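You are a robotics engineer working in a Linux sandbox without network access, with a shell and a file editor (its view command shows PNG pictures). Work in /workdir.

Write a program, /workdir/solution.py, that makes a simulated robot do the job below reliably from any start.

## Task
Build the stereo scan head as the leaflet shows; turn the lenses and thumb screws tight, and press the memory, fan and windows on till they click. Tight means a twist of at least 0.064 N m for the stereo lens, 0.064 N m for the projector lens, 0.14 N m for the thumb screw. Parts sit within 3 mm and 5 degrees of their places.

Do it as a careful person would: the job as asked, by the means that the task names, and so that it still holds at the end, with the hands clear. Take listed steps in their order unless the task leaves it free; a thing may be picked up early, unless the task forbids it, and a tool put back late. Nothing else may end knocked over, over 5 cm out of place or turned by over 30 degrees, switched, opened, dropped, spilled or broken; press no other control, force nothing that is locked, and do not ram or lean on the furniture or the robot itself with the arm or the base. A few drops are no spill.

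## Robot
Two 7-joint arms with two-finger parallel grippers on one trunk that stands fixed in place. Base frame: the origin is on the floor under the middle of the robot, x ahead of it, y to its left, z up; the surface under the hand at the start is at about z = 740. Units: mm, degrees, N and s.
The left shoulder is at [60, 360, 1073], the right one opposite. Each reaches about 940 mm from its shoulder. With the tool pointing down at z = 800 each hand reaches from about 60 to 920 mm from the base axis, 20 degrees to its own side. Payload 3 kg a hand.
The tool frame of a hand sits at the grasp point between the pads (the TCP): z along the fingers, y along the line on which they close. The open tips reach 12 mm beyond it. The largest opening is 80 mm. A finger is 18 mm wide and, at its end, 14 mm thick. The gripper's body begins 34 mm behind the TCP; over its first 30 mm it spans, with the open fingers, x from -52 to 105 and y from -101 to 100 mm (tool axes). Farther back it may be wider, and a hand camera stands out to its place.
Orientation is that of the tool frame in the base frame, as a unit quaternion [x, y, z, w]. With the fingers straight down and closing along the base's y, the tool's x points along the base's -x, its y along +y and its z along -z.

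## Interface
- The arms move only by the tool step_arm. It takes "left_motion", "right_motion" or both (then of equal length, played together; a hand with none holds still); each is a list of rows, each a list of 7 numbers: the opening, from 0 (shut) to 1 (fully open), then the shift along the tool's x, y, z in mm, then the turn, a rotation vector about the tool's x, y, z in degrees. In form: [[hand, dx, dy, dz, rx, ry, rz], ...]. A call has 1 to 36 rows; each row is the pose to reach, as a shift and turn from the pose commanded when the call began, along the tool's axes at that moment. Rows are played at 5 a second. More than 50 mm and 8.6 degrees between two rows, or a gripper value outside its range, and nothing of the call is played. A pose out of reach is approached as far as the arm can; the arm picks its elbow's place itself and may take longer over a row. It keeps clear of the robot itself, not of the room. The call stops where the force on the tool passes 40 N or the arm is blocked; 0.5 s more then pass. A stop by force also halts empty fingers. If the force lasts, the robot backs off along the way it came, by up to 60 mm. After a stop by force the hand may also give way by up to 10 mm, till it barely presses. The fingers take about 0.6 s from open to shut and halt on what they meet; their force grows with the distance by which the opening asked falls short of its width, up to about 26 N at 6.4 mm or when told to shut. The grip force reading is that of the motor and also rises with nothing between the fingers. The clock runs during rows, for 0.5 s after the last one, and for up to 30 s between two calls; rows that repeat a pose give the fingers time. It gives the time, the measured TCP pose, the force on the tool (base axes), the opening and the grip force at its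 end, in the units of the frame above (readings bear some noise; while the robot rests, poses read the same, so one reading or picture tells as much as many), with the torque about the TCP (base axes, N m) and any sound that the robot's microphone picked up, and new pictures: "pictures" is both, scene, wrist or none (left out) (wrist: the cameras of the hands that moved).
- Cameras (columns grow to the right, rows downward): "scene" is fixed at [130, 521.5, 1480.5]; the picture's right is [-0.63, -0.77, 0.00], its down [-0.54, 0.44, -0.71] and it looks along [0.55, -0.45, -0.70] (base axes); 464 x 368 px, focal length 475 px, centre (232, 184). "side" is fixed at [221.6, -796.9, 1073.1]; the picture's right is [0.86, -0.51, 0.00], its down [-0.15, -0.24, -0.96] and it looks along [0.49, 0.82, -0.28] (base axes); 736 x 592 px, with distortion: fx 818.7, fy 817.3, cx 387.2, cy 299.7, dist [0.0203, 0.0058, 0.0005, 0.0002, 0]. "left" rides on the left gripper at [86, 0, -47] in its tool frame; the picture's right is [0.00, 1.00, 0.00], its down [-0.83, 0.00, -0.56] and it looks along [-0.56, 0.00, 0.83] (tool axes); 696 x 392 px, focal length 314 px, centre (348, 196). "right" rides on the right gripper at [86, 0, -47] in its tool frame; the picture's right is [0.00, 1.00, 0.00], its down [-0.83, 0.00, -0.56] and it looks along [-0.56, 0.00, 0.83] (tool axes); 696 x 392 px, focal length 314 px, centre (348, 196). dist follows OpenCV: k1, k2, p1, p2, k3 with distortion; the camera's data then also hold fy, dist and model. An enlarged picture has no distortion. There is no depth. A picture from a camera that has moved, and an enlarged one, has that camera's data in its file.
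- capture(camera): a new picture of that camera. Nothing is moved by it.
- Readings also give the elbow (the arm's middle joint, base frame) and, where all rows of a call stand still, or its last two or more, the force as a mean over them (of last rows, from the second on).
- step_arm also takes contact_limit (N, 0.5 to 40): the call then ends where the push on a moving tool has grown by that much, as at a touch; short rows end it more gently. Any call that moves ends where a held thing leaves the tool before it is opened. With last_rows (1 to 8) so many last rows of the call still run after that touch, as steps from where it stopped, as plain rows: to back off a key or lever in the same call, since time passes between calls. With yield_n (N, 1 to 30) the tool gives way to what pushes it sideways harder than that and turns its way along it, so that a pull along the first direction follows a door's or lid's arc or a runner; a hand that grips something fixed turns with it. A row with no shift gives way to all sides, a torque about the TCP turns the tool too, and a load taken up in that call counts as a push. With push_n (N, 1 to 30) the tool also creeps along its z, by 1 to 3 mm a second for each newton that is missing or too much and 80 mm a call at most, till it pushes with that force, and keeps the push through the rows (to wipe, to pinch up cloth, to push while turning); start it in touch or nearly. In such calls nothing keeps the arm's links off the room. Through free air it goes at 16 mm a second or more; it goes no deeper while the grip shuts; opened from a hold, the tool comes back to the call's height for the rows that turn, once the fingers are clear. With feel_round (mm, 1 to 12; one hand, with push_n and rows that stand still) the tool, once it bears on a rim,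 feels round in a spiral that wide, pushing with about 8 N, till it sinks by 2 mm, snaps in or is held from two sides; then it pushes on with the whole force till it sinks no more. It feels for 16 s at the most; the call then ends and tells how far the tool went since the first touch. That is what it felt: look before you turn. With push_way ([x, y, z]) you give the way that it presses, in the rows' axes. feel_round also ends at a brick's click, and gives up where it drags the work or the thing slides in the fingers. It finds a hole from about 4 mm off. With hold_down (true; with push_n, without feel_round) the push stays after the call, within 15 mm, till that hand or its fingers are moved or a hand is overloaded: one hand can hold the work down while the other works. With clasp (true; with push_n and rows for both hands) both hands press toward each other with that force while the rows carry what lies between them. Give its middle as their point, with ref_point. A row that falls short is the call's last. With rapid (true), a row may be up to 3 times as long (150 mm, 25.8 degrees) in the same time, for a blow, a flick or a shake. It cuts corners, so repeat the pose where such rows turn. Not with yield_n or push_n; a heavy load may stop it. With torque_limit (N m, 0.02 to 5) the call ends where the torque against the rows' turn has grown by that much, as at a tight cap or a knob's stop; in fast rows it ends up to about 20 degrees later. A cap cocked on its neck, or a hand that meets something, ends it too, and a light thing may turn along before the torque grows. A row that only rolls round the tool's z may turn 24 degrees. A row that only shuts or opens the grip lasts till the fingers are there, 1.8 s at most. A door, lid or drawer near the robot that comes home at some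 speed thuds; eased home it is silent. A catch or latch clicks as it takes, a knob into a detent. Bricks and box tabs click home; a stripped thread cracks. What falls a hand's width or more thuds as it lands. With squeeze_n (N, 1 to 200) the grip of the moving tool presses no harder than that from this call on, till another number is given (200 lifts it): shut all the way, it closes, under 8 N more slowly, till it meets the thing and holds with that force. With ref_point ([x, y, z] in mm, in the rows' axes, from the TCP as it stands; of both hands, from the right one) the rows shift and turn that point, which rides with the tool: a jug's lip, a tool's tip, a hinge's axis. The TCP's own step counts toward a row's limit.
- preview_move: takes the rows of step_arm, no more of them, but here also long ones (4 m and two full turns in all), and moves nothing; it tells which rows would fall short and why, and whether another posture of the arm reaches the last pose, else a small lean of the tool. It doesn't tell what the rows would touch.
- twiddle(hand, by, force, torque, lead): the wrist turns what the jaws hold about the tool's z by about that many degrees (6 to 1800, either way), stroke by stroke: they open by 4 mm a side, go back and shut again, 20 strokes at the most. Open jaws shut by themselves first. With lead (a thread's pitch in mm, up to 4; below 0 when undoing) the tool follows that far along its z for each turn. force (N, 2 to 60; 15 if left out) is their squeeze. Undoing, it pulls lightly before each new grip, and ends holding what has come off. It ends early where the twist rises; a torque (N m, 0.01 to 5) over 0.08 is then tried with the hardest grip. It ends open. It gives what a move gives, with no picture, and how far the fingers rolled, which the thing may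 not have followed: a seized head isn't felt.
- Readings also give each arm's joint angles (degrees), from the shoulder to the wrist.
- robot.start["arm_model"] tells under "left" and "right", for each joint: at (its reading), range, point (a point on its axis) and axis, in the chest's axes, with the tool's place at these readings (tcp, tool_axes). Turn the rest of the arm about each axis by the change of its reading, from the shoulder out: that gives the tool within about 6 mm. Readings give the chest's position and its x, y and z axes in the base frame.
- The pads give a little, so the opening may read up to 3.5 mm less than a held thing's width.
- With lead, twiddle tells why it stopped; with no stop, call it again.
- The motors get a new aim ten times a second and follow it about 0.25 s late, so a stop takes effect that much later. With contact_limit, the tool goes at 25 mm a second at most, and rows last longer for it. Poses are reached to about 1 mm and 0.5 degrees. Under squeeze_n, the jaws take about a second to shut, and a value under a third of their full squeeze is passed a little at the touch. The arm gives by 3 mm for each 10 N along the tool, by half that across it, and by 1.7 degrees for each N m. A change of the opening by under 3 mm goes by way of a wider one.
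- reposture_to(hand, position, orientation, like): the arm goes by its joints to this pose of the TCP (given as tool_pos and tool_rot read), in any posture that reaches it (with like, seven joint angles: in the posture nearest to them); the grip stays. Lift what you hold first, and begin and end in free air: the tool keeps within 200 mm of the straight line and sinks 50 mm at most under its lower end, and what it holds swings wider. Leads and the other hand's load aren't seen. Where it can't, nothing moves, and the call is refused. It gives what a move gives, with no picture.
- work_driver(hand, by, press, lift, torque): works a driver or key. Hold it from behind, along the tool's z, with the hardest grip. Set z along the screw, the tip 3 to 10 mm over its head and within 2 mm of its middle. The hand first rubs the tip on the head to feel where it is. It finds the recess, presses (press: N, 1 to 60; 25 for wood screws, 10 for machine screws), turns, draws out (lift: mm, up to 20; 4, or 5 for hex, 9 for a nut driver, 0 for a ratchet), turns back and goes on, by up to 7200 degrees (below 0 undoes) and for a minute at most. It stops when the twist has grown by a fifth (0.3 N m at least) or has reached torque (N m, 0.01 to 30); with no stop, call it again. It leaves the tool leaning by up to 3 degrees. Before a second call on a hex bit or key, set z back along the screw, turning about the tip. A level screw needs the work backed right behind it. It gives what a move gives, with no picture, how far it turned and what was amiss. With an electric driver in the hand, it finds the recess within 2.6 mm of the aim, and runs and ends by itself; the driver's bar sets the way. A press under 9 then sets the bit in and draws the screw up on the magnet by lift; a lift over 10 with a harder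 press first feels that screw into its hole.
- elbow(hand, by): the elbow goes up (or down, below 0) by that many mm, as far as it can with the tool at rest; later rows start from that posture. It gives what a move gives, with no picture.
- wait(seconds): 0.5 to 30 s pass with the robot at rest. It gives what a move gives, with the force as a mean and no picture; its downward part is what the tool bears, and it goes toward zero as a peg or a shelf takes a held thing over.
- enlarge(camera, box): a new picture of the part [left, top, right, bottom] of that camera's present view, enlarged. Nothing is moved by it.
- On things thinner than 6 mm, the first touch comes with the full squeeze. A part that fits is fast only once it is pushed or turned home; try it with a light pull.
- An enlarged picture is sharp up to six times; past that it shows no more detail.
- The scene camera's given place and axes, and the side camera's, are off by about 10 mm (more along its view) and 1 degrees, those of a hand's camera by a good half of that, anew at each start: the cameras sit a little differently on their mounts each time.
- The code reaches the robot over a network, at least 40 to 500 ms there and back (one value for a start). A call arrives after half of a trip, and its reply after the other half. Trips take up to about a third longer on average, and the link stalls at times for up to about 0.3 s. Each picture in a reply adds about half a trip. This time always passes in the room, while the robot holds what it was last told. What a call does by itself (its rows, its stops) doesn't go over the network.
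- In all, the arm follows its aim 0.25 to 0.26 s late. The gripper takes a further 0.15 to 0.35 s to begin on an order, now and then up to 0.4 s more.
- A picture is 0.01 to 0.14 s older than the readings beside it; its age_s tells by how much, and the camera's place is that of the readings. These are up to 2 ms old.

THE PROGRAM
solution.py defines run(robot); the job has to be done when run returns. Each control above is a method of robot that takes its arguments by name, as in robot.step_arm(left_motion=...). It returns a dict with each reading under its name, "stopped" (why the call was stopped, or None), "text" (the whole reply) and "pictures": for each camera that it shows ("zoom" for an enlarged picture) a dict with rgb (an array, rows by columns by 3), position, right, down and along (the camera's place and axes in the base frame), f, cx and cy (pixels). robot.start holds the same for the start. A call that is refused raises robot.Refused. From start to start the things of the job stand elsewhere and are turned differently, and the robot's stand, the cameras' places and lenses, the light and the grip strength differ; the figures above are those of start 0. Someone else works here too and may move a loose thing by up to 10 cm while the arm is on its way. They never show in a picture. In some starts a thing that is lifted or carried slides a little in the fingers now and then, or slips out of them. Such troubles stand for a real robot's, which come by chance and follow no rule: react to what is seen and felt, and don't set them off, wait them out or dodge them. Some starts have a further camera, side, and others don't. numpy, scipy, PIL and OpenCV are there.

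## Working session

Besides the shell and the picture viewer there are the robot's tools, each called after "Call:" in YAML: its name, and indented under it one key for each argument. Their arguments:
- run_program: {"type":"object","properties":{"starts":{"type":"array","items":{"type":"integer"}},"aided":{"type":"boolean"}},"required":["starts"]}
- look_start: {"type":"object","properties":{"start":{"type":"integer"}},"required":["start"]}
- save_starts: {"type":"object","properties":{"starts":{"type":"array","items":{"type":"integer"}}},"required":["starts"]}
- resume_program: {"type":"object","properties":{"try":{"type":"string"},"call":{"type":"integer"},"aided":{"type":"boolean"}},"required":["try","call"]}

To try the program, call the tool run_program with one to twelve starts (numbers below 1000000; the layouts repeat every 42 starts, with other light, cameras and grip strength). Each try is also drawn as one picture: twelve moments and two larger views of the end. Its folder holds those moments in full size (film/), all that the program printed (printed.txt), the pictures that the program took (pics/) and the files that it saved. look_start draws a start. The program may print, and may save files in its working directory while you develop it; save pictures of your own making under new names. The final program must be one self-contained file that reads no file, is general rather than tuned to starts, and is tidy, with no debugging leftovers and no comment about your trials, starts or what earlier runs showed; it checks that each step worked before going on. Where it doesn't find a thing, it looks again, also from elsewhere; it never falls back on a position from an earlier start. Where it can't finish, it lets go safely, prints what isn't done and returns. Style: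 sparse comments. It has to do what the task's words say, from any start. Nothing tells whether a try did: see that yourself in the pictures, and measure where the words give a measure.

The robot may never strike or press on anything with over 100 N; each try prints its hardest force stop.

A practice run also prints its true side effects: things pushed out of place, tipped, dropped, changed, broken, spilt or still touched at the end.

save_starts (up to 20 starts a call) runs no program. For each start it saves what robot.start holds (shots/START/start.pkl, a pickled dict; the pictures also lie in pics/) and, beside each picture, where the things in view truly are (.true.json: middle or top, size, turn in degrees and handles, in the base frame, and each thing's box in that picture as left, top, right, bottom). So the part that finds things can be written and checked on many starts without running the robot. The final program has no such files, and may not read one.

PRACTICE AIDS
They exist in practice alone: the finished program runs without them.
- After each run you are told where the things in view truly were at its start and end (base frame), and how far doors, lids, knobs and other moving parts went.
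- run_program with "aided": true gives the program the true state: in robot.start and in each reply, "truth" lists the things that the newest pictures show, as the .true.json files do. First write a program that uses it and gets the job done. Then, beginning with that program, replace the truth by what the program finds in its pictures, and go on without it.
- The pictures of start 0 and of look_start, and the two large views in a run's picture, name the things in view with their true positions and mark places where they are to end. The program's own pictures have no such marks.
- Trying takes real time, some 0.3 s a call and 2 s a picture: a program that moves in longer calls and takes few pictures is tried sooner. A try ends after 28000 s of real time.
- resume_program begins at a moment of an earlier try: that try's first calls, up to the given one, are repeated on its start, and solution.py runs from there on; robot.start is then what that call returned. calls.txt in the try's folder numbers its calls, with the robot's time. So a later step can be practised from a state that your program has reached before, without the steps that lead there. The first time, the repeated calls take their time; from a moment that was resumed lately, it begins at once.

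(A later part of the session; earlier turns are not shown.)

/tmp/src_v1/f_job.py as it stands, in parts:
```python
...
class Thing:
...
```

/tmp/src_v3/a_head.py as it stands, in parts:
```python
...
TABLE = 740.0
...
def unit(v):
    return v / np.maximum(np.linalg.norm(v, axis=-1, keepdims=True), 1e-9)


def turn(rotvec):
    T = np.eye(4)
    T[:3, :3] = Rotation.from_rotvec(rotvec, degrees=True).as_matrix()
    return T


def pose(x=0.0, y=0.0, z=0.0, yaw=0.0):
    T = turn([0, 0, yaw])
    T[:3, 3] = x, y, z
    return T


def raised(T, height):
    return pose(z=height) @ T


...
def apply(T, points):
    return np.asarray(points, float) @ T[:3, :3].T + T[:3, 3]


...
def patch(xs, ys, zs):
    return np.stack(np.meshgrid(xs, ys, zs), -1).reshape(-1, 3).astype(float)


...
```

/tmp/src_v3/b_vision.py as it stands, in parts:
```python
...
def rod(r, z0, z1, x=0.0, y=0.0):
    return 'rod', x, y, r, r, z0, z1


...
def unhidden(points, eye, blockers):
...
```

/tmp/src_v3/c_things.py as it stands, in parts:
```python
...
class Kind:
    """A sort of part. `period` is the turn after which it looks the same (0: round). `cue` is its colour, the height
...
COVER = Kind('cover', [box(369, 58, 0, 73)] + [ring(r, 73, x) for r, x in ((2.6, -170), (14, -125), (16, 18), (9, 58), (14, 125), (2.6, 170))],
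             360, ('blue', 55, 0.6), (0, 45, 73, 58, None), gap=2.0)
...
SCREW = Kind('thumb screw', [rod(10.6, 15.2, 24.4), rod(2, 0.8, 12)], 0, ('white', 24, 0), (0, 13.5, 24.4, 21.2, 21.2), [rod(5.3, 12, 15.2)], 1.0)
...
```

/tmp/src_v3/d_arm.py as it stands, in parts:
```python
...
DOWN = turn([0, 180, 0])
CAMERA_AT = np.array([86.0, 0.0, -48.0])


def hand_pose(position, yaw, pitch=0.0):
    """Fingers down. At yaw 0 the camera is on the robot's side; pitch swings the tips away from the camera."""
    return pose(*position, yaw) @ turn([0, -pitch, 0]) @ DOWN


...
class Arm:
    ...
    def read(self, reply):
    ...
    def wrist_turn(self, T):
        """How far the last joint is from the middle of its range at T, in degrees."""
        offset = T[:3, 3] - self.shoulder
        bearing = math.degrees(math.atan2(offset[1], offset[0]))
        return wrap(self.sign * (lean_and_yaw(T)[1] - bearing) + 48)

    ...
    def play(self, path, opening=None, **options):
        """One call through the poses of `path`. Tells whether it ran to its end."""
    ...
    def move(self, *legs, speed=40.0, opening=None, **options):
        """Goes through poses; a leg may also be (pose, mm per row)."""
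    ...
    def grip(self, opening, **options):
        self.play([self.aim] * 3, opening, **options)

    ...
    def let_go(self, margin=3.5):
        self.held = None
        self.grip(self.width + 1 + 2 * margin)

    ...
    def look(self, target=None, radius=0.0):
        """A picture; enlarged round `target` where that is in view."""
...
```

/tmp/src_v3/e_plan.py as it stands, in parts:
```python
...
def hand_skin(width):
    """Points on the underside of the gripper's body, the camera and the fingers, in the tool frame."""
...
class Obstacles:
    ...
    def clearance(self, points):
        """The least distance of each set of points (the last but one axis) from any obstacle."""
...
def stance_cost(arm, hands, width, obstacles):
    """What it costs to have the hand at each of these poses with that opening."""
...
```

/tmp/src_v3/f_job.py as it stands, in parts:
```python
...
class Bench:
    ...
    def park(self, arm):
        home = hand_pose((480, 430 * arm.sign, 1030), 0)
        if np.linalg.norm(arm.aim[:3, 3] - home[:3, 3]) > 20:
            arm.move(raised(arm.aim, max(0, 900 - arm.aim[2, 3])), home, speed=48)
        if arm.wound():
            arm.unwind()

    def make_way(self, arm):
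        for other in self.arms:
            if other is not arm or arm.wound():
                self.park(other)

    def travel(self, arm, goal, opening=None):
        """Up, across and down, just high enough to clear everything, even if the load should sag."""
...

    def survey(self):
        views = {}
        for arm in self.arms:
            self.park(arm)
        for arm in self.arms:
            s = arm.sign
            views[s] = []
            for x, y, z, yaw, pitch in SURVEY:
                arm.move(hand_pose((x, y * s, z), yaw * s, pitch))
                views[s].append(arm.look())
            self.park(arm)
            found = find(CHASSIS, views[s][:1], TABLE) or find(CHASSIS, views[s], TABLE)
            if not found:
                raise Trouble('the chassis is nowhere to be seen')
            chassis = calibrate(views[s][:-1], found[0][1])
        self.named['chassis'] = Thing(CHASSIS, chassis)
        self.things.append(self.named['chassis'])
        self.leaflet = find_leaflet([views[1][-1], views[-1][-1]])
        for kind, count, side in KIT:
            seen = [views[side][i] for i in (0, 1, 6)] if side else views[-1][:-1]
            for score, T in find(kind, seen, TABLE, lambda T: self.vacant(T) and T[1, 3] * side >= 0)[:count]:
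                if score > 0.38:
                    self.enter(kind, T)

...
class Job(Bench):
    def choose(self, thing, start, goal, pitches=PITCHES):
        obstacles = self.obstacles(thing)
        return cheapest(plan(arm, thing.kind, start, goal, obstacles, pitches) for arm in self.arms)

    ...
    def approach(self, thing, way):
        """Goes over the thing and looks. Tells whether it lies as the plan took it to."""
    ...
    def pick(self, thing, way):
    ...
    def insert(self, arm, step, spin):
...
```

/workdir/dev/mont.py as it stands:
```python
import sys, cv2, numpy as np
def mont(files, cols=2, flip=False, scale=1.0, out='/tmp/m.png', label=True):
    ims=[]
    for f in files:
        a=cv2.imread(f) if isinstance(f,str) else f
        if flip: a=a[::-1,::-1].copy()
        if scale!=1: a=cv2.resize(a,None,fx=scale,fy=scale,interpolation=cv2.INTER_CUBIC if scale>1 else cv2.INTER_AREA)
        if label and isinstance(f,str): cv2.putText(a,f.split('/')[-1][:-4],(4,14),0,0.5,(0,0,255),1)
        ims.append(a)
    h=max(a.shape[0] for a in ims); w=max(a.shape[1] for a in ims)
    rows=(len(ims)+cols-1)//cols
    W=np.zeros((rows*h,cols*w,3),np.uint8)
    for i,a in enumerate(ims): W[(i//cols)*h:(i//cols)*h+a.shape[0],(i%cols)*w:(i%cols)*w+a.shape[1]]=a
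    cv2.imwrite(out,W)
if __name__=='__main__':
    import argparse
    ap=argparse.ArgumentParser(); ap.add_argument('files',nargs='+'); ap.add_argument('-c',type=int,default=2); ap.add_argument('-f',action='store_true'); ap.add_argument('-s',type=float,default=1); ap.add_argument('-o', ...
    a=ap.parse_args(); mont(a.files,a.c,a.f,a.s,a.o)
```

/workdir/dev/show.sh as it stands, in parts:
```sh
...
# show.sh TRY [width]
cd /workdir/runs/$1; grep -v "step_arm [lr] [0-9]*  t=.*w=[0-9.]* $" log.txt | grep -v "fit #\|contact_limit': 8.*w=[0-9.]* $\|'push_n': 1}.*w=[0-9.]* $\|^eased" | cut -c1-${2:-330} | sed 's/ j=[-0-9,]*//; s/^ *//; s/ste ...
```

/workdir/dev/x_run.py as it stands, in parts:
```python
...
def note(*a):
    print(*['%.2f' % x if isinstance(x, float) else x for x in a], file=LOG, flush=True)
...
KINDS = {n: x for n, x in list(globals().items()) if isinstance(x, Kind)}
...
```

View /tmp/m.png

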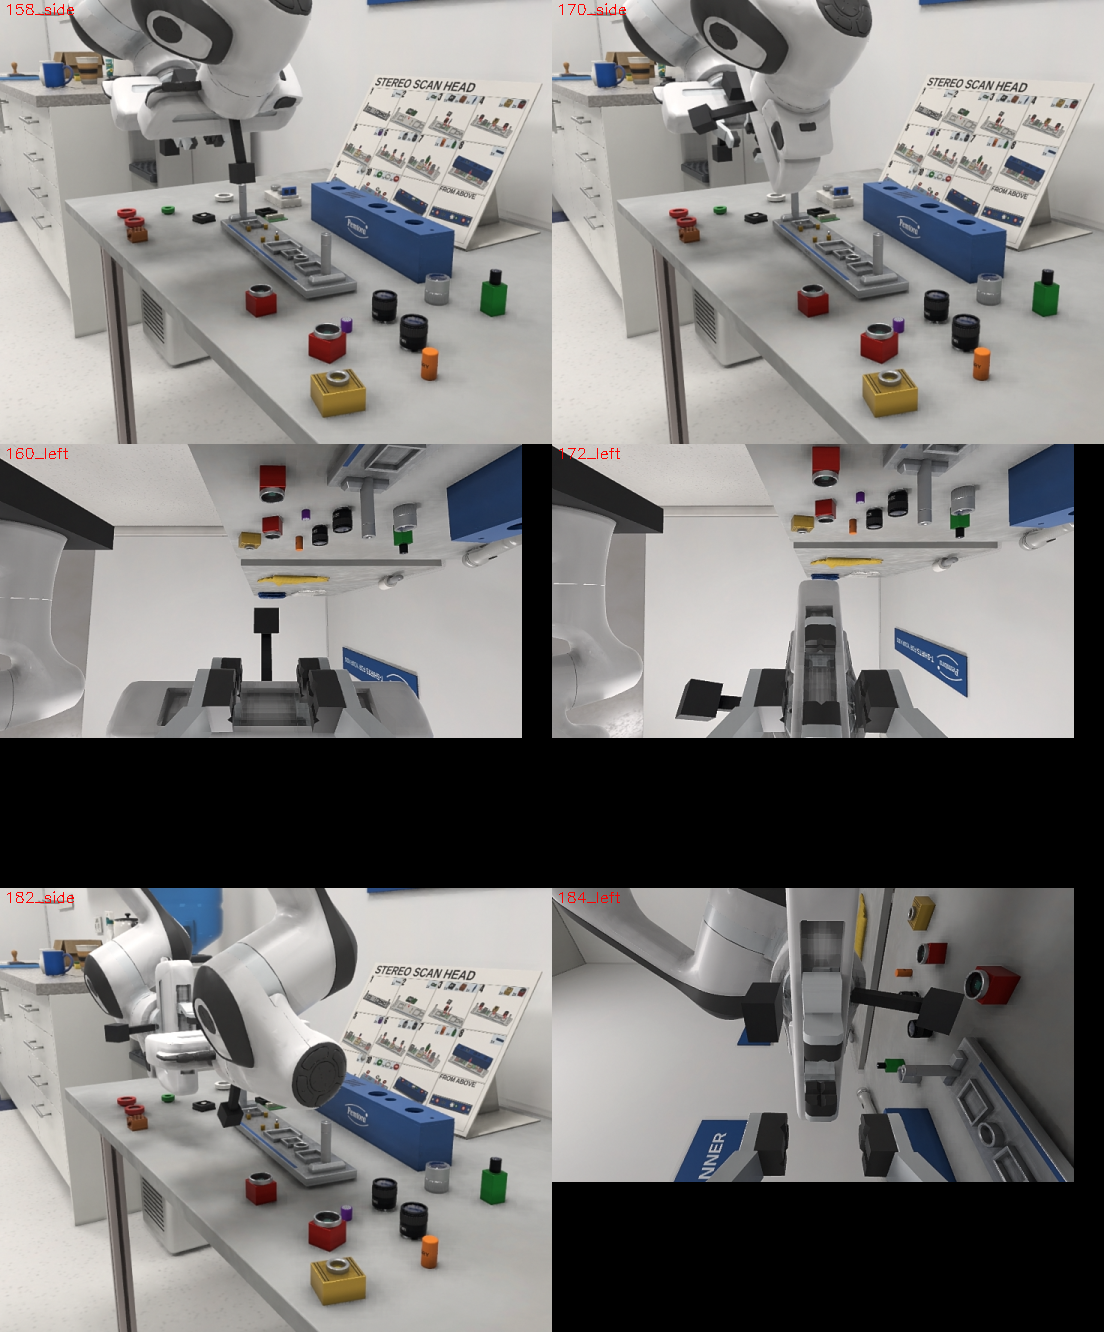

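```bash
cd /workdir
ls shots/0/pics; head -c 900 shots/0/pics/*left.true.json; echo; for i in 0 1 2 3 4 5 6 7 8 9; do ls runs/025_start$i/ck_* | head -1; done; P=runs/005_start0; ls $P | head -60
```

```text
000_left.json
000_left.png
000_left.true.json
000_right.json
000_right.png
000_right.true.json
000_scene.json
000_scene.png
000_scene.true.json
000_side.json
000_side.png
000_side.true.json
{"time_s": 0.0, "things": [{"name": "scanner chassis", "centre": [696.0, 22.0, 782.0], "size": [380.0, 78.0, 84.0], "yaw": -97.0, "tilt": 0, "foot_top_z": [740.0, 824.0], "box": [101, 178, 391, 268]}, {"name": "processor board", "centre": [798.0, 235.0, 746.0], "size": [78.0, 42.0, 11.0], "yaw": -90.0, "tilt": 0, "foot_top_z": [740.0, 751.0], "box": [373, 252, 422, 273]}, {"name": "copper heat sink", "centre": [526.0, 221.0, 750.0], "size": [28.0, 28.0, 20.0], "yaw": -88.0, "tilt": 0, "foot_top_z": [740.0, 760.0], "box": [392, 87, 420, 117]}, {"name": "camera module", "centre": [567.0, -158.0, 756.0], "size": [30.0, 30.0, 32.0], "yaw": -91.0, "tilt": 0, "foot_top_z": [740.0, 772.0], "box": [72, 120, 120, 153]}, {"name": "camera module", "centre": [574.0, -298.0, 756.0], "size": [30.0, 30.0, 32.0], "yaw": -72.0, "tilt": 0, "foot_top_z": [740.0, 772.0], "box": [0, 127, 17, 151]}, {"name": 
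runs/025_start0/ck_036.pkl
runs/025_start1/ck_036.pkl
runs/025_start2/ck_036.pkl
runs/025_start3/ck_036.pkl
runs/025_start4/ck_036.pkl
runs/025_start5/ck_036.pkl
runs/025_start6/ck_036.pkl
runs/025_start7/ck_036.pkl
runs/025_start8/ck_036.pkl
runs/025_start9/ck_036.pkl
board_a.pkl
board_a.png
board_b.pkl
board_b.png
board_c.pkl
board_c.png
boardz_a.pkl
boardz_a.png
boardz_b.pkl
boardz_b.png
boardz_c.pkl
boardz_c.png
calls.txt
cameramodule567_a.pkl
cameramodule567_a.png
cameramodule567_b.pkl
cameramodule567_b.png
cameramodule567_c.pkl
cameramodule567_c.png
cameramodule567z_a.pkl
cameramodule567z_a.png
cameramodule567z_b.pkl
cameramodule567z_b.png
cameramodule567z_c.pkl
cameramodule567z_c.png
cameramodule574_a.pkl
cameramodule574_a.png
cameramodule574_b.pkl
cameramodule574_b.png
cameramodule574_c.pkl
cameramodule574_c.png
cameramodule574z_a.pkl
cameramodule574z_a.png
cameramodule574z_b.pkl
cameramodule574z_b.png
cameramodule574z_c.pkl
cameramodule574z_c.png
ch_a0.pkl
ch_a0.png
ch_a1.pkl
ch_a1.png
ch_a2.pkl
ch_a2.png
ch_a3.pkl
ch_a3.png
ch_a4.pkl
ch_a4.png
ch_b0.pkl
ch_b0.png
ch_b1.pkl
ch_b1.png
ch_b2.pkl
ch_b2.png
ch_b3.pkl
ch_b3.png
ch_b4.pkl
ch_b4.png
ch_c0.pkl
ch_c0.png
ch_c1.pkl
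```

```bash
cd /workdir; python3 - <<'E'
import re
p='src/f_job.py'; s=open(p).read()
s=s.replace('''    def survey(self):
''','''    def viewpoints(self, point, span, subject=None):
        """An arm and three poses from which its camera, `span` away, sees the point from different sides."""
        arm, obstacles = self.arms[int(point[1] < 0)], self.obstacles()
        poses = [hand_pose(point, yaw, pitch) @ pose(*-(CAMERA_AT + span * CAMERA_WAY)) for yaw in range(0, 360, 30) for pitch in (-20, 0, 20)]
        poses = [H for H, cost in zip(poses, stance_cost(arm, poses, 80, obstacles)) if cost < 1.6]
        ball, blockers = point + patch([-8, 8], [-8, 8], [0, 8]), self.blockers(pose(*point), [subject])
        worth = np.array([0.05 + unhidden(ball, apply(H, CAMERA_AT), blockers).mean() - abs(arm.wrist_turn(H)) / 2000 for H in poses])
        ways, chosen = np.array([H[:3, :3] @ CAMERA_WAY for H in poses]), []
        for _ in range(min(3, len(poses))):
            chosen.append(worth.argmax())
            worth = worth * np.minimum(np.linalg.norm(ways - ways[chosen[-1]], axis=1), 0.9)
        return arm, sorted((poses[i] for i in chosen), key=arm.wrist_turn, reverse=bool(arm.wrist_turn(arm.at) > 0))

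    def look_round(self, point, span, radius=None, subject=None):
        arm, poses = self.viewpoints(point, span, subject)
        self.make_way(arm)
        views = []
        for H in poses:
            self.travel(arm, H, opening=80)
            views.append(self.look(arm, point if radius else None, radius, [subject]))
        return views

    def survey(self):
''')
open(p,'w').write(s)
p='src/d_arm.py'; s=open(p).read()
s=s.replace('''CAMERA_AT = np.array([86.0, 0.0, -48.0])
''','''CAMERA_AT = np.array([86.0, 0.0, -48.0])
CAMERA_WAY = np.array([-0.563, 0.0, 0.827])
''')
open(p,'w').write(s)
E
cat > dev/e_data.py <<'E'
def experiment(job):
    import types
    R = SPY._r
    seed = int(abs(R.start['left_tool_pos'][0]) * 10)
    rng = np.random.default_rng(seed)
    name = lambda k: [n for n, x in KINDS.items() if x is k][0]
    def V(arm, lean, yaw, back=30, at=(560, 0, 930), gap=0):
        return pose(*at) @ turn([0, -back, 0]) @ turn([-arm.sign * lean, 0, 0]) @ pose(yaw=yaw) @ DOWN @ pose(z=-gap)
    order = [t for t in job.things if t.kind.grip and t.kind is not COVER]
    rng.shuffle(order)
    seen = set()
    order = [t for t in order if not (t.kind in seen and t.kind is not SCREW) and not seen.add(t.kind)]
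    for k, thing in enumerate(order):
        kind = thing.kind
        try:
            for attempt in range(3):
                way = job.choose(thing, thing.T, thing.T)
                if not way.arm or job.approach(thing, way): break
            if not way.arm: continue
            arm = way.arm; other = job.arms[int(arm.sign > 0)]
            try:
                job.pick(thing, way)
                if k % 4 == seed % 4:
                    job.travel(arm, hand_pose((560, 100 * arm.sign, 930), 0))
                    arm.move(V(arm, 70, -45 * arm.sign))
                    H = V(other, 70, -45 * other.sign)
                    H[:3, 3] = thing.middle
                    other.move(H @ pose(*-(CAMERA_AT + 150 * CAMERA_WAY)) @ pose(z=-60), H @ pose(*-(CAMERA_AT + 150 * CAMERA_WAY)))
                    v = other.look(thing.middle, kind.radius + 12)
                    cv2.imwrite('under_%s.png' % name(kind), v.picture['rgb'][:, :, ::-1])
                    other.move(H @ pose(z=-170)); job.park(other)
                    arm.move(hand_pose((560, 100 * arm.sign, 930), 0))
                spot = np.array([rng.uniform(560, 770), arm.sign * rng.uniform(-60, 330), 0])
                lean = unit(np.r_[rng.normal(size=2), 0]) * rng.choice([10, 45, 60, 60])
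                obstacles = job.obstacles(thing)
                for z in range(800, 960, 10):
                    H = pose(*spot[:2], z) @ turn(lean) @ hand_pose((0, 0, 0), -45 * arm.sign)
                    if obstacles.clearance(np.array([apply(pose(0, dy) @ H, np.r_[hand_skin(80), apply(arm.hold, kind.skin)]) for dy in (-40, -20, 0, 20, 40)])).min() > 28: break
                job.travel(arm, pose(0, 40 * arm.sign) @ H)
                arm.held = None
                arm.play([pose(0, arm.sign * dy) @ H for dy in (40, 30, 15, 0, -15, -30, -30)], 80)
            except Lost as e:
                note('LOST', e); arm.let_go(7)
            last = thing.middle; job.things.remove(thing)
            arm.move(raised(arm.aim, max(30, 900 - arm.aim[2, 3])))
            wide = job.look_round(np.r_[last[:2], TABLE + 15], 240)
            truth = R.capture(camera='left' if last[1] >= 0 else 'right').get('truth', [])
            truth = truth['things'] if isinstance(truth, dict) else truth
            mine = [t for t in truth if kind.name.split()[-1] in t['name'] and (kind.name in t['name'] or t['name'] in kind.name or 'window' in kind.name)
                    and not any(np.linalg.norm(o.middle - t['centre']) < 9 for o in job.things)]
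            note('DROP', kind.name, last, mine, [t['name'] for t in truth] if not mine else '')
            close = []
            if mine:
                t = min(mine, key=lambda t: np.linalg.norm(t['centre'] - last))
                if t['centre'][2] > 730:
                    close = job.look_round(np.array(t['centre']) + rng.normal(size=3) * 3, 170, kind.radius + kind.height / 2 + 12)
            pickle.dump(dict(kind=name(kind), last=last, truth=t if mine else None, things=[(name(o.kind), o.T) for o in job.things], leaflet=job.leaflet,
                             wide=[(v.picture, v.mount, v.blockers) for v in wide], close=[(v.picture, v.mount, v.blockers) for v in close]), open('drop_%02d.pkl' % k, 'wb'))
            if mine:
                r, h = max(t['size'][:2]) / 2, t['foot_top_z']
                blob = Kind('blob', [rod(min(r, 25), 0, h[1] - h[0])], 0, None)
                KINDS['blob_%.0f_%.0f' % (min(r, 25), h[1] - h[0]) + '_%d' % k] = blob
                job.things.append(Thing(blob, pose(*t['centre'][:2], h[0])))
        except Trouble as e:
            note('TROUBLE', kind.name, e)
            for a in job.arms:
                a.held = None; a.grip(80); job.park(a)
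E
python3 dev/build.py dev/x_run.py dev/e_data.py
```

```text
(no output)
```

Call:
run_program:
  starts: [10,11,12,13,14,15,16,17]
  aided: true

```text
start 10: the program ran to its end; ended at 1018 s after 367 calls; force stops 0; side effects: sc fan on the floor; sc lens1 on the floor; sc window0 on the floor; picture: runs/027_start10/film.png
truly, at the start (base frame, mm): scanner chassis middle [665.0, 29.0, 782.0], turned -88.0 degrees; processor board middle [665.0, 310.0, 746.0], turned -59.0 degrees; copper heat sink middle [545.0, 211.0, 750.0], turned -90.0 degrees; camera module middle [662.0, -266.0, 756.0], turned -115.0 degrees; camera module middle [688.0, -330.0, 756.0], turned -92.0 degrees; pattern projector middle [555.0, -390.0, 755.0], turned -118.0 degrees; stripe slide middle [535.0, -314.0, 748.0], turned -96.0 degrees; texture camera middle [737.0, -339.0, 768.0], turned -101.0 degrees; drying cartridge middle [755.0, -424.0, 755.0], turned -67.0 degrees; scanner cover middle [808.0, 14.0, 776.0], turned -73.0 degrees; cooling fan middle [561.0, 285.0, 746.0], turned -107.0 degrees; memory module middle [831.0, 288.0, 770.0], turned -86.0 degrees; stereo lens middle [559.0, -188.0, 757.0], turned -92.0 degrees; stereo lens middle [793.0, -285.0, 757.0], turned -100.0 degrees; projector lens middle [714.0, -263.0, 757.0], turned -99.0 degrees; thumb screw middle [825.0, 364.0, 758.0], turned -86.0 degrees
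truly, at the end (base frame, mm): scanner chassis middle [665.0, 29.0, 782.0], turned -88.0 degrees; processor board middle [581.0, 94.0, 746.0], turned -56.0 degrees; copper heat sink middle [665.0, -240.0, 750.0], turned 167.0 degrees; camera module middle [679.0, -211.0, 756.0], turned -117.0 degrees; camera module middle [688.0, -330.0, 756.0], turned -92.0 degrees; pattern projector middle [738.0, -31.0, 755.0], turned -129.0 degrees; stripe slide middle [506.0, -49.0, 747.0], turned -37.0 degrees; texture camera middle [913.0, -229.0, 751.0], turned -81.0 degrees; drying cartridge middle [613.0, 63.0, 749.0], turned -8.0 degrees; scanner cover middle [809.0, 15.0, 776.0], turned -74.0 degrees; cooling fan middle [324.0, 428.0, 6.0], turned -76.0 degrees; memory module middle [717.0, 412.0, 742.0], turned 170.0 degrees; stereo lens middle [559.0, -188.0, 757.0], turned -92.0 degrees; stereo lens middle [719.0, -217.0, 17.0], turned 79.0 degrees; projector lens middle [779.0, -209.0, 757.0], turned -114.0 degrees; thumb screw middle [738.0, 79.0, 751.0], turned -8.0 degrees

start 11: the program ran to its end; ended at 972 s after 429 calls; force stops 0; side effects: sc lens1 on the floor; picture: runs/027_start11/film.png
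truly, at the start (base frame, mm): scanner chassis middle [685.0, -19.0, 782.0], turned -102.0 degrees; processor board middle [738.0, 244.0, 746.0], turned -90.0 degrees; copper heat sink middle [614.0, 229.0, 750.0], turned -107.0 degrees; camera module middle [550.0, -112.0, 756.0], turned -65.0 degrees; camera module middle [539.0, -303.0, 756.0], turned -75.0 degrees; pattern projector middle [594.0, -375.0, 755.0], turned -98.0 degrees; stripe slide middle [584.0, -312.0, 748.0], turned -53.0 degrees; texture camera middle [603.0, -248.0, 768.0], turned -102.0 degrees; drying cartridge middle [808.0, -380.0, 755.0], turned -72.0 degrees; scanner cover middle [848.0, -25.0, 776.0], turned -96.0 degrees; cooling fan middle [595.0, 338.0, 746.0], turned -87.0 degrees; memory module middle [826.0, 307.0, 770.0], turned -105.0 degrees; stereo lens middle [538.0, -177.0, 757.0], turned -123.0 degrees; stereo lens middle [682.0, -280.0, 757.0], turned -116.0 degrees; projector lens middle [760.0, -265.0, 757.0], turned -96.0 degrees; thumb screw middle [845.0, 380.0, 758.0], turned -105.0 degrees
truly, at the end (base frame, mm): scanner chassis middle [685.0, -19.0, 782.0], turned -102.0 degrees; processor board middle [613.0, 266.0, 746.0], turned -10.0 degrees; copper heat sink middle [673.0, -29.0, 774.0], turned 94.0 degrees; camera module middle [597.0, 305.0, 758.0], turned 42.0 degrees; camera module middle [539.0, -303.0, 756.0], turned -75.0 degrees; pattern projector middle [661.0, -256.0, 755.0], turned 96.0 degrees; stripe slide middle [811.0, -363.0, 748.0], turned 99.0 degrees; texture camera middle [592.0, -275.0, 751.0], turned 71.0 degrees; drying cartridge middle [629.0, -11.0, 748.0], turned -136.0 degrees; scanner cover middle [848.0, -25.0, 776.0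], turned -96.0 degrees; cooling fan middle [665.0, 222.0, 746.0], turned 111.0 degrees; memory module middle [647.0, 128.0, 742.0], turned 4.0 degrees; stereo lens middle [502.0, -161.0, 755.0], turned -111.0 degrees; stereo lens middle [849.0, -383.0, 17.0], turned 51.0 degrees; projector lens middle [576.0, -6.0, 756.0], turned -50.0 degrees; thumb screw middle [644.0, 179.0, 751.0], turned 32.0 degrees

start 12: the program ran to its end; ended at 945 s after 359 calls; force stops 0; side effects: sc fan on the floor; sc projector on the floor; sc beam lens on the floor; sc screw1 on the floor; sc window0 on the floor; sc colour window on the floor; picture: runs/027_start12/film.png
truly, at the start (base frame, mm): scanner chassis middle [674.0, -14.0, 782.0], turned -76.0 degrees; processor board middle [692.0, 285.0, 746.0], turned -80.0 degrees; copper heat sink middle [547.0, 145.0, 750.0], turned -69.0 degrees; camera module middle [524.0, -184.0, 756.0], turned -100.0 degrees; camera module middle [534.0, -285.0, 756.0], turned -70.0 degrees; pattern projector middle [588.0, -423.0, 755.0], turned -116.0 degrees; stripe slide middle [543.0, -342.0, 748.0], turned -56.0 degrees; texture camera middle [591.0, -247.0, 768.0], turned -53.0 degrees; drying cartridge middle [833.0, -303.0, 755.0], turned -112.0 degrees; scanner cover middle [833.0, 8.0, 776.0], turned -93.0 degrees; cooling fan middle [531.0, 218.0, 746.0], turned -71.0 degrees; memory module middle [817.0, 254.0, 770.0], turned -102.0 degrees; stereo lens middle [640.0, -264.0, 757.0], turned -82.0 degrees; stereo lens middle [671.0, -318.0, 757.0], turned -81.0 degrees; projector lens middle [732.0, -266.0, 757.0], turned -107.0 degrees; thumb screw middle [833.0, 329.0, 758.0], turned -102.0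 degrees
truly, at the end (base frame, mm): scanner chassis middle [674.0, -14.0, 782.0], turned -76.0 degrees; processor board middle [622.0, 429.0, 746.0], turned 85.0 degrees; copper heat sink middle [718.0, 132.0, 754.0], turned 5.0 degrees; camera module middle [524.0, -184.0, 756.0], turned -100.0 degrees; camera module middle [646.0, -157.0, 755.0], turned -93.0 degrees; pattern projector middle [598.0, -433.0, 15.0], turned -2.0 degrees; stripe slide middle [692.0, -72.0, 763.0], turned -2.0 degrees; texture camera middle [751.0, -229.0, 751.0], turned 153.0 degrees; drying cartridge middle [563.0, -280.0, 755.0], turned 56.0 degrees; scanner cover middle [854.0, 6.0, 776.0], turned -91.0 degrees; cooling fan middle [339.0, 429.0, 6.0], turned -179.0 degrees; memory module middle [635.0, 218.0, 742.0], turned -41.0 degrees; stereo lens middle [701.0, -242.0, 757.0], turned -86.0 degrees; stereo lens middle [671.0, -318.0, 757.0], turned -81.0 degrees; projector lens middle [663.0, -432.0, 16.0], turned -100.0 degrees; thumb screw middle [528.0, 419.0, 753.0], turned -158.0 degrees

start 13: the program ran to its end; ended at 968 s after 392 calls; force stops 0; side effects: sc fan on the floor; sc memory on the floor; sc camera0 on the floor; sc lens0 on the floor; sc beam lens on the floor; picture: runs/027_start13/film.png
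truly, at the start (base frame, mm): scanner chassis middle [660.0, 19.0, 782.0], turned -91.0 degrees; processor board middle [684.0, 294.0, 746.0], turned -105.0 degrees; copper heat sink middle [615.0, 260.0, 750.0], turned -115.0 degrees; camera module middle [515.0, -251.0, 756.0], turned -96.0 degrees; camera module middle [585.0, -324.0, 756.0], turned -66.0 degrees; pattern projector middle [573.0, -400.0, 755.0], turned -108.0 degrees; stripe slide middle [697.0, -385.0, 748.0], turned -122.0 degrees; texture camera middle [846.0, -282.0, 768.0], turned -118.0 degrees; drying cartridge middle [603.0, -267.0, 755.0], turned -122.0 degrees; scanner cover middle [833.0, -29.0, 776.0], turned -78.0 degrees; cooling fan middle [548.0, 243.0, 746.0], turned -97.0 degrees; memory module middle [871.0, 281.0, 770.0], turned -64.0 degrees; stereo lens middle [585.0, -153.0, 757.0], turned -100.0 degrees; stereo lens middle [694.0, -248.0, 757.0], turned -90.0 degrees; projector lens middle [749.0, -256.0, 757.0], turned -91.0 degrees; thumb screw middle [837.0, 350.0, 758.0], turned -64.0 degrees
truly, at the end (base frame, mm): scanner chassis middle [660.0, 19.0, 782.0], turned -91.0 degrees; processor board middle [753.0, -17.0, 746.0], turned 14.0 degrees; copper heat sink middle [614.0, 259.0, 750.0], turned -115.0 degrees; camera module middle [310.0, -720.0, 16.0], turned 131.0 degrees; camera module middle [583.0, -318.0, 756.0], turned -60.0 degrees; pattern projector middle [721.0, -93.0, 763.0], turned -129.0 degrees; stripe slide middle [508.0, -482.0, 747.0], turned 156.0 degrees; texture camera middle [583.0, -356.0, 751.0], turned -107.0 degrees; drying cartridge middle [797.0, -44.0, 748.0], turned -161.0 degrees; scanner cover middle [833.0, -29.0, 776.0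], turned -78.0 degrees; cooling fan middle [361.0, 429.0, 6.0], turned 180.0 degrees; memory module middle [231.0, 416.0, 2.0], turned -128.0 degrees; stereo lens middle [761.0, -608.0, 15.0], turned -95.0 degrees; stereo lens middle [694.0, -248.0, 757.0], turned -90.0 degrees; projector lens middle [-55.0, -351.0, 16.0], turned -122.0 degrees; thumb screw middle [612.0, 427.0, 748.0], turned -38.0 degrees

start 14: the program ran to its end; ended at 890 s after 378 calls; force stops 0; side effects: sc memory on the floor; picture: runs/027_start14/film.png
truly, at the start (base frame, mm): scanner chassis middle [709.0, -21.0, 782.0], turned -89.0 degrees; processor board middle [582.0, 135.0, 746.0], turned -51.0 degrees; copper heat sink middle [603.0, 253.0, 750.0], turned -109.0 degrees; camera module middle [584.0, -207.0, 756.0], turned -90.0 degrees; camera module middle [674.0, -326.0, 756.0], turned -91.0 degrees; pattern projector middle [625.0, -397.0, 755.0], turned -97.0 degrees; stripe slide middle [570.0, -386.0, 748.0], turned -106.0 degrees; texture camera middle [819.0, -259.0, 768.0], turned -108.0 degrees; drying cartridge middle [739.0, -372.0, 755.0], turned -115.0 degrees; scanner cover middle [863.0, -10.0, 776.0], turned -94.0 degrees; cooling fan middle [571.0, 308.0, 746.0], turned -108.0 degrees; memory module middle [849.0, 276.0, 770.0], turned -65.0 degrees; stereo lens middle [525.0, -148.0, 757.0], turned -117.0 degrees; stereo lens middle [725.0, -252.0, 757.0], turned -92.0 degrees; projector lens middle [617.0, -126.0, 757.0], turned -98.0 degrees; thumb screw middle [818.0, 345.0, 758.0], turned -65.0 degrees
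truly, at the end (base frame, mm): scanner chassis middle [709.0, -21.0, 782.0], turned -89.0 degrees; processor board middle [582.0, 135.0, 746.0], turned -51.0 degrees; copper heat sink middle [746.0, 282.0, 750.0], turned -151.0 degrees; camera module middle [582.0, -205.0, 756.0], turned -86.0 degrees; camera module middle [660.0, -242.0, 756.0], turned -94.0 degrees; pattern projector middle [715.0, -23.0, 778.0], turned -34.0 degrees; stripe slide middle [765.0, -379.0, 747.0], turned 39.0 degrees; texture camera middle [537.0, -230.0, 751.0], turned 59.0 degrees; drying cartridge middle [618.0, -138.0, 748.0], turned -114.0 degrees; scanner cover middle [863.0, -10.0, 776.0], turned -95.0 degrees; cooling fan middle [628.0, 171.0, 746.0], turned -44.0 degrees; memory module middle [160.0, 453.0, 2.0], turned 132.0 degrees; stereo lens middle [525.0, -148.0, 757.0], turned -117.0 degrees; stereo lens middle [587.0, -242.0, 755.0], turned -52.0 degrees; projector lens middle [527.0, 205.0, 757.0], turned 155.0 degrees; thumb screw middle [741.0, 60.0, 769.0], turned 77.0 degrees

start 15: the program ran to its end; ended at 572 s after 233 calls; force stops 0; side effects: sc fan on the floor; sc slide on the floor; sc memory is still touched; picture: runs/027_start15/film.png
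truly, at the start (base frame, mm): scanner chassis middle [708.0, -12.0, 782.0], turned -86.0 degrees; processor board middle [682.0, 278.0, 746.0], turned -111.0 degrees; copper heat sink middle [558.0, 230.0, 750.0], turned -74.0 degrees; camera module middle [576.0, -226.0, 756.0], turned -115.0 degrees; camera module middle [552.0, -333.0, 756.0], turned -81.0 degrees; pattern projector middle [570.0, -412.0, 755.0], turned -61.0 degrees; stripe slide middle [598.0, -342.0, 748.0], turned -91.0 degrees; texture camera middle [712.0, -328.0, 768.0], turned -127.0 degrees; drying cartridge middle [772.0, -302.0, 755.0], turned -89.0 degrees; scanner cover middle [859.0, -30.0, 776.0], turned -84.0 degrees; cooling fan middle [609.0, 289.0, 746.0], turned -71.0 degrees; memory module middle [811.0, 246.0, 770.0], turned -89.0 degrees; stereo lens middle [616.0, -138.0, 757.0], turned -77.0 degrees; stereo lens middle [650.0, -335.0, 757.0], turned -78.0 degrees; projector lens middle [710.0, -249.0, 757.0], turned -70.0 degrees; thumb screw middle [809.0, 322.0, 758.0], turned -89.0 degrees
truly, at the end (base frame, mm): scanner chassis middle [708.0, -12.0, 782.0], turned -86.0 degrees; processor board middle [695.0, 243.0, 746.0], turned 10.0 degrees; copper heat sink middle [558.0, 230.0, 750.0], turned -75.0 degrees; camera module middle [567.0, -225.0, 756.0], turned -128.0 degrees; camera module middle [587.0, -117.0, 756.0], turned -96.0 degrees; pattern projector middle [508.0, -340.0, 755.0], turned 132.0 degrees; stripe slide middle [332.0, -394.0, 7.0], turned 168.0 degrees; texture camera middle [630.0, -101.0, 751.0], turned -6.0 degrees; drying cartridge middle [812.0, -36.0, 748.0], turned 133.0 degrees; scanner cover middle [859.0, -30.0, 776.0],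 turned -84.0 degrees; cooling fan middle [513.0, 429.0, 6.0], turned -56.0 degrees; memory module middle [479.0, 430.0, 1012.0], turned -90.0 degrees; stereo lens middle [614.0, 172.0, 757.0], turned -71.0 degrees; stereo lens middle [650.0, -335.0, 757.0], turned -78.0 degrees; projector lens middle [710.0, -249.0, 757.0], turned -70.0 degrees; thumb screw middle [809.0, 322.0, 758.0], turned -89.0 degrees
1 Refused('it found no way there; nothing moved')

start 16: the program ran to its end; ended at 970 s after 407 calls; force stops 0; side effects: sc sink on the floor; sc window1 on the floor; sc colour window on the floor; picture: runs/027_start16/film.png
truly, at the start (base frame, mm): scanner chassis middle [691.0, -14.0, 782.0], turned -93.0 degrees; processor board middle [682.0, 291.0, 746.0], turned -97.0 degrees; copper heat sink middle [525.0, 170.0, 750.0], turned -112.0 degrees; camera module middle [531.0, -268.0, 756.0], turned -116.0 degrees; camera module middle [589.0, -268.0, 756.0], turned -74.0 degrees; pattern projector middle [565.0, -416.0, 755.0], turned -92.0 degrees; stripe slide middle [729.0, -313.0, 748.0], turned -87.0 degrees; texture camera middle [845.0, -287.0, 768.0], turned -68.0 degrees; drying cartridge middle [711.0, -363.0, 755.0], turned -117.0 degrees; scanner cover middle [842.0, -17.0, 776.0], turned -97.0 degrees; cooling fan middle [587.0, 243.0, 746.0], turned -81.0 degrees; memory module middle [812.0, 302.0, 770.0], turned -86.0 degrees; stereo lens middle [789.0, -270.0, 757.0], turned -70.0 degrees; stereo lens middle [648.0, -326.0, 757.0], turned -55.0 degrees; projector lens middle [715.0, -264.0, 757.0], turned -81.0 degrees; thumb screw middle [806.0, 378.0, 758.0], turned -86.0 degrees
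truly, at the end (base frame, mm): scanner chassis middle [691.0, -14.0, 782.0], turned -93.0 degrees; processor board middle [673.0, -35.0, 769.0], turned -39.0 degrees; copper heat sink middle [321.0, -430.0, 10.0], turned 179.0 degrees; camera module middle [531.0, -268.0, 756.0], turned -116.0 degrees; camera module middle [550.0, -374.0, 756.0], turned 159.0 degrees; pattern projector middle [648.0, -285.0, 759.0], turned -179.0 degrees; stripe slide middle [527.0, -237.0, 748.0], turned -19.0 degrees; texture camera middle [612.0, -316.0, 768.0], turned -115.0 degrees; drying cartridge middle [120.0, 175.0, 54.0], turned 175.0 degrees; scanner cover middle [842.0, -17.0, 776.0], turned -97.0 degrees; cooling fan middle [631.0, 214.0, 746.0], turned -40.0 degrees; memory module middle [674.0, 63.0, 758.0], turned -73.0 degrees; stereo lens middle [592.0, -345.0, 755.0], turned -46.0 degrees; stereo lens middle [648.0, -327.0, 757.0], turned -54.0 degrees; projector lens middle [687.0, -392.0, 757.0], turned 105.0 degrees; thumb screw middle [640.0, -10.0, 753.0], turned -88.0 degrees

start 17: the program ran to its end; ended at 912 s after 399 calls; force stops 0; side effects: sc sink on the floor; sc fan on the floor; sc screw0 on the floor; picture: runs/027_start17/film.png
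truly, at the start (base frame, mm): scanner chassis middle [664.0, -10.0, 782.0], turned -85.0 degrees; processor board middle [752.0, 250.0, 746.0], turned -70.0 degrees; copper heat sink middle [563.0, 229.0, 750.0], turned -63.0 degrees; camera module middle [537.0, -228.0, 756.0], turned -72.0 degrees; camera module middle [566.0, -322.0, 756.0], turned -88.0 degrees; pattern projector middle [552.0, -384.0, 755.0], turned -59.0 degrees; stripe slide middle [666.0, -415.0, 748.0], turned -93.0 degrees; texture camera middle [847.0, -302.0, 768.0], turned -128.0 degrees; drying cartridge middle [780.0, -346.0, 755.0], turned -129.0 degrees; scanner cover middle [835.0, -67.0, 776.0], turned -96.0 degrees; cooling fan middle [569.0, 293.0, 746.0], turned -57.0 degrees; memory module middle [832.0, 219.0, 770.0], turned -87.0 degrees; stereo lens middle [539.0, -135.0, 757.0], turned -92.0 degrees; stereo lens middle [638.0, -291.0, 757.0], turned -83.0 degrees; projector lens middle [710.0, -246.0, 757.0], turned -65.0 degrees; thumb screw middle [827.0, 295.0, 758.0], turned -87.0 degrees
truly, at the end (base frame, mm): scanner chassis middle [664.0, -10.0, 782.0], turned -85.0 degrees; processor board middle [682.0, 230.0, 746.0], turned -69.0 degrees; copper heat sink middle [435.0, 267.0, 10.0], turned 41.0 degrees; camera module middle [515.0, -103.0, 755.0], turned -88.0 degrees; camera module middle [566.0, -322.0, 756.0], turned -88.0 degrees; pattern projector middle [610.0, -99.0, 758.0], turned 132.0 degrees; stripe slide middle [769.0, 61.0, 747.0], turned -97.0 degrees; texture camera middle [633.0, -360.0, 751.0], turned 34.0 degrees; drying cartridge middle [589.0, -361.0, 748.0], turned -68.0 degrees; scanner cover middle [835.0, -67.0, 776.0], turned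 -96.0 degrees; cooling fan middle [286.0, 429.0, 6.0], turned 0.0 degrees; memory module middle [748.0, 111.0, 742.0], turned -59.0 degrees; stereo lens middle [540.0, -136.0, 757.0], turned -91.0 degrees; stereo lens middle [599.0, -157.0, 757.0], turned 122.0 degrees; projector lens middle [731.0, -394.0, 756.0], turned -40.0 degrees; thumb screw middle [992.0, 438.0, 13.0], turned -178.0 degrees
```

```bash
cd /workdir; grep -h "TROUBLE\|LOST" runs/027_start*/log.txt | sort | uniq -c; grep -h -B6 TROUBLE runs/027_start10/log.txt | cut -c1-420; grep -h "out of reach" runs/027_start*/log.txt | sed 's/.*w=[0-9.]* //; s/[0-9.]\+ mm/N mm/g; s/[0-9.]\+ degrees/N deg/g; s/rows\? [0-9, ]*/row /g' | cut -c1-150 | sort | uniq -c | sort -rn | head -20; ls runs/027_start*/drop_*.pkl | wc -l; ls runs/027_start*/under*
```

```text
      1 LOST the fingers met something at the heat sink
      1 LOST the green window has left the fingers
      2 TROUBLE camera module the camera module is not where it was
      5 TROUBLE fan the way is blocked
      2 TROUBLE green window the way is blocked
      1 TROUBLE heat sink the way is blocked
      2 TROUBLE memory module the way is blocked
      1 TROUBLE pattern projector the way is blocked
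      1 TROUBLE projector lens the projector lens is not where it was
      2 TROUBLE projector lens the way is blocked
      3 TROUBLE red window the way is blocked
      1 TROUBLE stereo lens the stereo lens is not where it was
      1 TROUBLE stripe slide the way is blocked
      1 TROUBLE texture camera the texture camera is not where it was
      2 TROUBLE thumb screw the way is blocked
DROP heat sink [ 651.35 -341.77  861.14] [{'name': 'copper heat sink', 'centre': [665.0, -240.0, 750.0], 'size': [28.0, 28.0, 20.0], 'yaw': 167.0, 'tilt': 0, 'foot_top_z': [740.0, 760.0]}] 
   #91 step_arm r 9  t=265 j=-5,43,13,90,3,64,-146 p=[ 694.  -262.5  837.1] F=[-0.2  0.1 -0.8] w=80.1 
   #93 step_arm r 24  t=272 j=22,44,-16,88,14,71,2 p=[ 681.8 -241.2  842.9] F=[ 0.9 -0.3  0.3] w=80.1 
   #95 step_arm r 18  t=277 j=58,44,-43,106,14,48,102 p=[ 659.1 -200.3  836.2] F=[-0.2 -0.4  0.2] w=80.1 
   #97 step_arm r 27  t=285 j=12,33,-3,114,2,34,-59 p=[ 662.7 -266.2  814.4] F=[0.  0.2 0.2] w=43.7 
      fit #98 ['CAMERA'] moved [-0.1   0.35 -0.  ] [ 0.    0.   -1.72] support 0.33 1.00
TROUBLE camera module the camera module is not where it was
--
   in hand 0.67
   #108 step_arm l 7  t=310 j=31,28,-19,133,25,22,-27 p=[561.5 284.4 780.7] F=[-0.3  0.7 -0.6] w=32.5 
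   #109 step_arm l 17  t=313 j=30,75,-15,27,8,123,-16 p=[640.   94.3 871. ] F=[-0.1  0.6 -0.8] w=32.5 left hand out of reach, approached as far as the arm can: row 13 (row 13: the arm is stretched; short by 22.0 mm and 5.0 degrees)
   #110 step_arm l 14  t=318 j=19,-21,-27,145,-12,54,-1 p=[ 478.5  428.3 1029.2] F=[ 0.2 -0.1 -0.1] w=32.5 
   #111 step_arm l 25  t=321 j=28,62,-8,27,-1,136,-14 p=[ 626.7  121.9 1029.8] F=[-0.8  0.7  0.1] w=32.5 left hand out of reach, approached as far as the arm can: row 12 (row 12: the arm is stretched; short by 14.0 mm and 2.0 degrees)
   #112 step_arm l 13  t=325 j=12,-19,-21,145,-8,54,-2 p=[ 479.9  429.7 1028.4] F=[ 0.4 -0.3 -0.6] w=32.5 
TROUBLE fan the way is blocked
--
DROP stripe slide [ 565.   -106.69  829.06] [{'name': 'stripe slide', 'centre': [506.0, -49.0, 747.0], 'size': [14.0, 14.0, 15.0], 'yaw': -37.0, 'tilt': 90, 'foot_top_z': [739.0, 756.0]}] 
   #322 step_arm r 15  t=921 j=14,35,18,106,-0,58,-150 p=[547.8 -49.5 833.5] F=[-0.1 -0.1  0.1] w=79.9 
   #324 step_arm r 18  t=926 j=46,28,-6,115,-16,52,-38 p=[505.6 -26.9 841.6] F=[0.4 0.5 0. ] w=79.9 
   #326 step_arm r 18  t=931 j=74,21,-35,144,-19,4,61 p=[465.3 -48.7 834.9] F=[-0.3 -0.4  1.2] w=79.9 
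   #328 step_arm r 12  t=936 j=10,39,-1,101,1,40,-7 p=[ 714.7 -262.1  816.4] F=[-0.5 -0.5 -0.1] w=44.9 
      fit #329 ['BEAM_LENS'] moved [ 0.12 -0.33  0.  ] [-0.  0.  0.] support 0.02 1.00
TROUBLE projector lens the projector lens is not where it was
--
   #348 step_arm r 20  t=993 j=0,-18,-9,145,-4,54,-7 p=[ 480.3 -428.8 1029.2] F=[-0.5 -0.2  0.6] w=80.0 
   #349 step_arm l 20  t=998 j=16,14,12,124,-4,43,30 p=[559.7 100.2 929.8] F=[0.1 0.  0.4] w=35.1 
   #350 step_arm l 18  t=1002 j=39,74,-10,26,-31,109,-5 p=[707.2  53.8 928.9] F=[-0.7 -0.9 -0.2] w=35.1 left hand out of reach, approached as far as the arm can: row 12 (row 12: the arm is stretched; short by 8.0 mm and 3.0 degrees)
   #351 step_arm l 13  t=1006 j=12,-19,-21,144,-8,54,-3 p=[ 480.9  430.  1031.7] F=[-0.3  0.1 -0.8] w=35.1 
   #352 step_arm l 25  t=1010 j=40,66,-14,30,-34,114,-16 p=[ 711.3   84.3 1029.2] F=[-0.3  0.8 -0.5] w=35.1 left hand out of reach, approached as far as the arm can: row 15 (row 15: the arm is stretched; short by 21.0 mm and 3.0 degrees)
   #353 step_arm l 14  t=1014 j=19,-20,-28,144,-11,54,-1 p=[ 483.5  429.2 1029.1] F=[0.3 0.7 0.6] w=35.1 
TROUBLE red window the way is blocked
     29 left hand out of reach, approached as far as the arm can: row (row : the arm is stretched; short by N mm and N deg)
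     14 right hand out of reach, approached as far as the arm can: row (row : the arm is stretched; short by N mm and N deg)
      3 right hand out of reach, approached as far as the arm can: row (row : the arm is stretched; short by N mm and N deg) | heard: thud
      2 left hand out of reach, approached as far as the arm can: row (row : the arm is stretched; short by N mm and N deg) | heard: thud
      2 left hand out of reach, approached as far as the arm can: row (row : joint 2, 5 at its end (1 is at the shoulder); short by N mm and N deg)
95
runs/027_start10/under_CARTRIDGE.png
runs/027_start10/under_MEMORY.png
runs/027_start10/under_RED.png
runs/027_start11/under_PROJECTOR.png
runs/027_start11/under_SCREW.png
runs/027_start11/under_SINK.png
runs/027_start11/under_WHITE.png
runs/027_start12/under_CAMERA.png
runs/027_start12/under_MEMORY.png
runs/027_start12/under_RED.png
runs/027_start12/under_SLIDE.png
runs/027_start13/under_FAN.png
runs/027_start13/under_PROJECTOR.png
runs/027_start13/under_SLIDE.png
runs/027_start13/under_TEXTURE.png
runs/027_start14/under_RED.png
runs/027_start14/under_SCREW.png
runs/027_start14/under_TEXTURE.png
runs/027_start15/under_BOARD.png
runs/027_start15/under_CARTRIDGE.png
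runs/027_start16/under_CAMERA.png
runs/027_start16/under_GREEN.png
runs/027_start16/under_SLIDE.png
runs/027_start16/under_WHITE.png
runs/027_start17/under_BOARD.png
runs/027_start17/under_CAMERA.png
runs/027_start17/under_SCREW.png
runs/027_start17/under_SINK.png
```

```bash
cd /workdir; python3 - <<'E'
import glob,cv2,sys
sys.path.insert(0,'dev')
from mont import mont
d={}
for f in sorted(glob.glob('runs/027_start*/under*')): d.setdefault(f.split('_')[-1],f)
ims=[]
for k,f in d.items():
    a=cv2.imread(f); h,w=a.shape[:2]; a=cv2.resize(a[:,(w-h)//2-30:(w+h)//2+30],(330,290),interpolation=cv2.INTER_AREA); cv2.putText(a,k[:-4],(4,14),0,0.5,(0,0,255),1); ims.append(a)
mont(ims,4)
E
```

```text
(no output)
```

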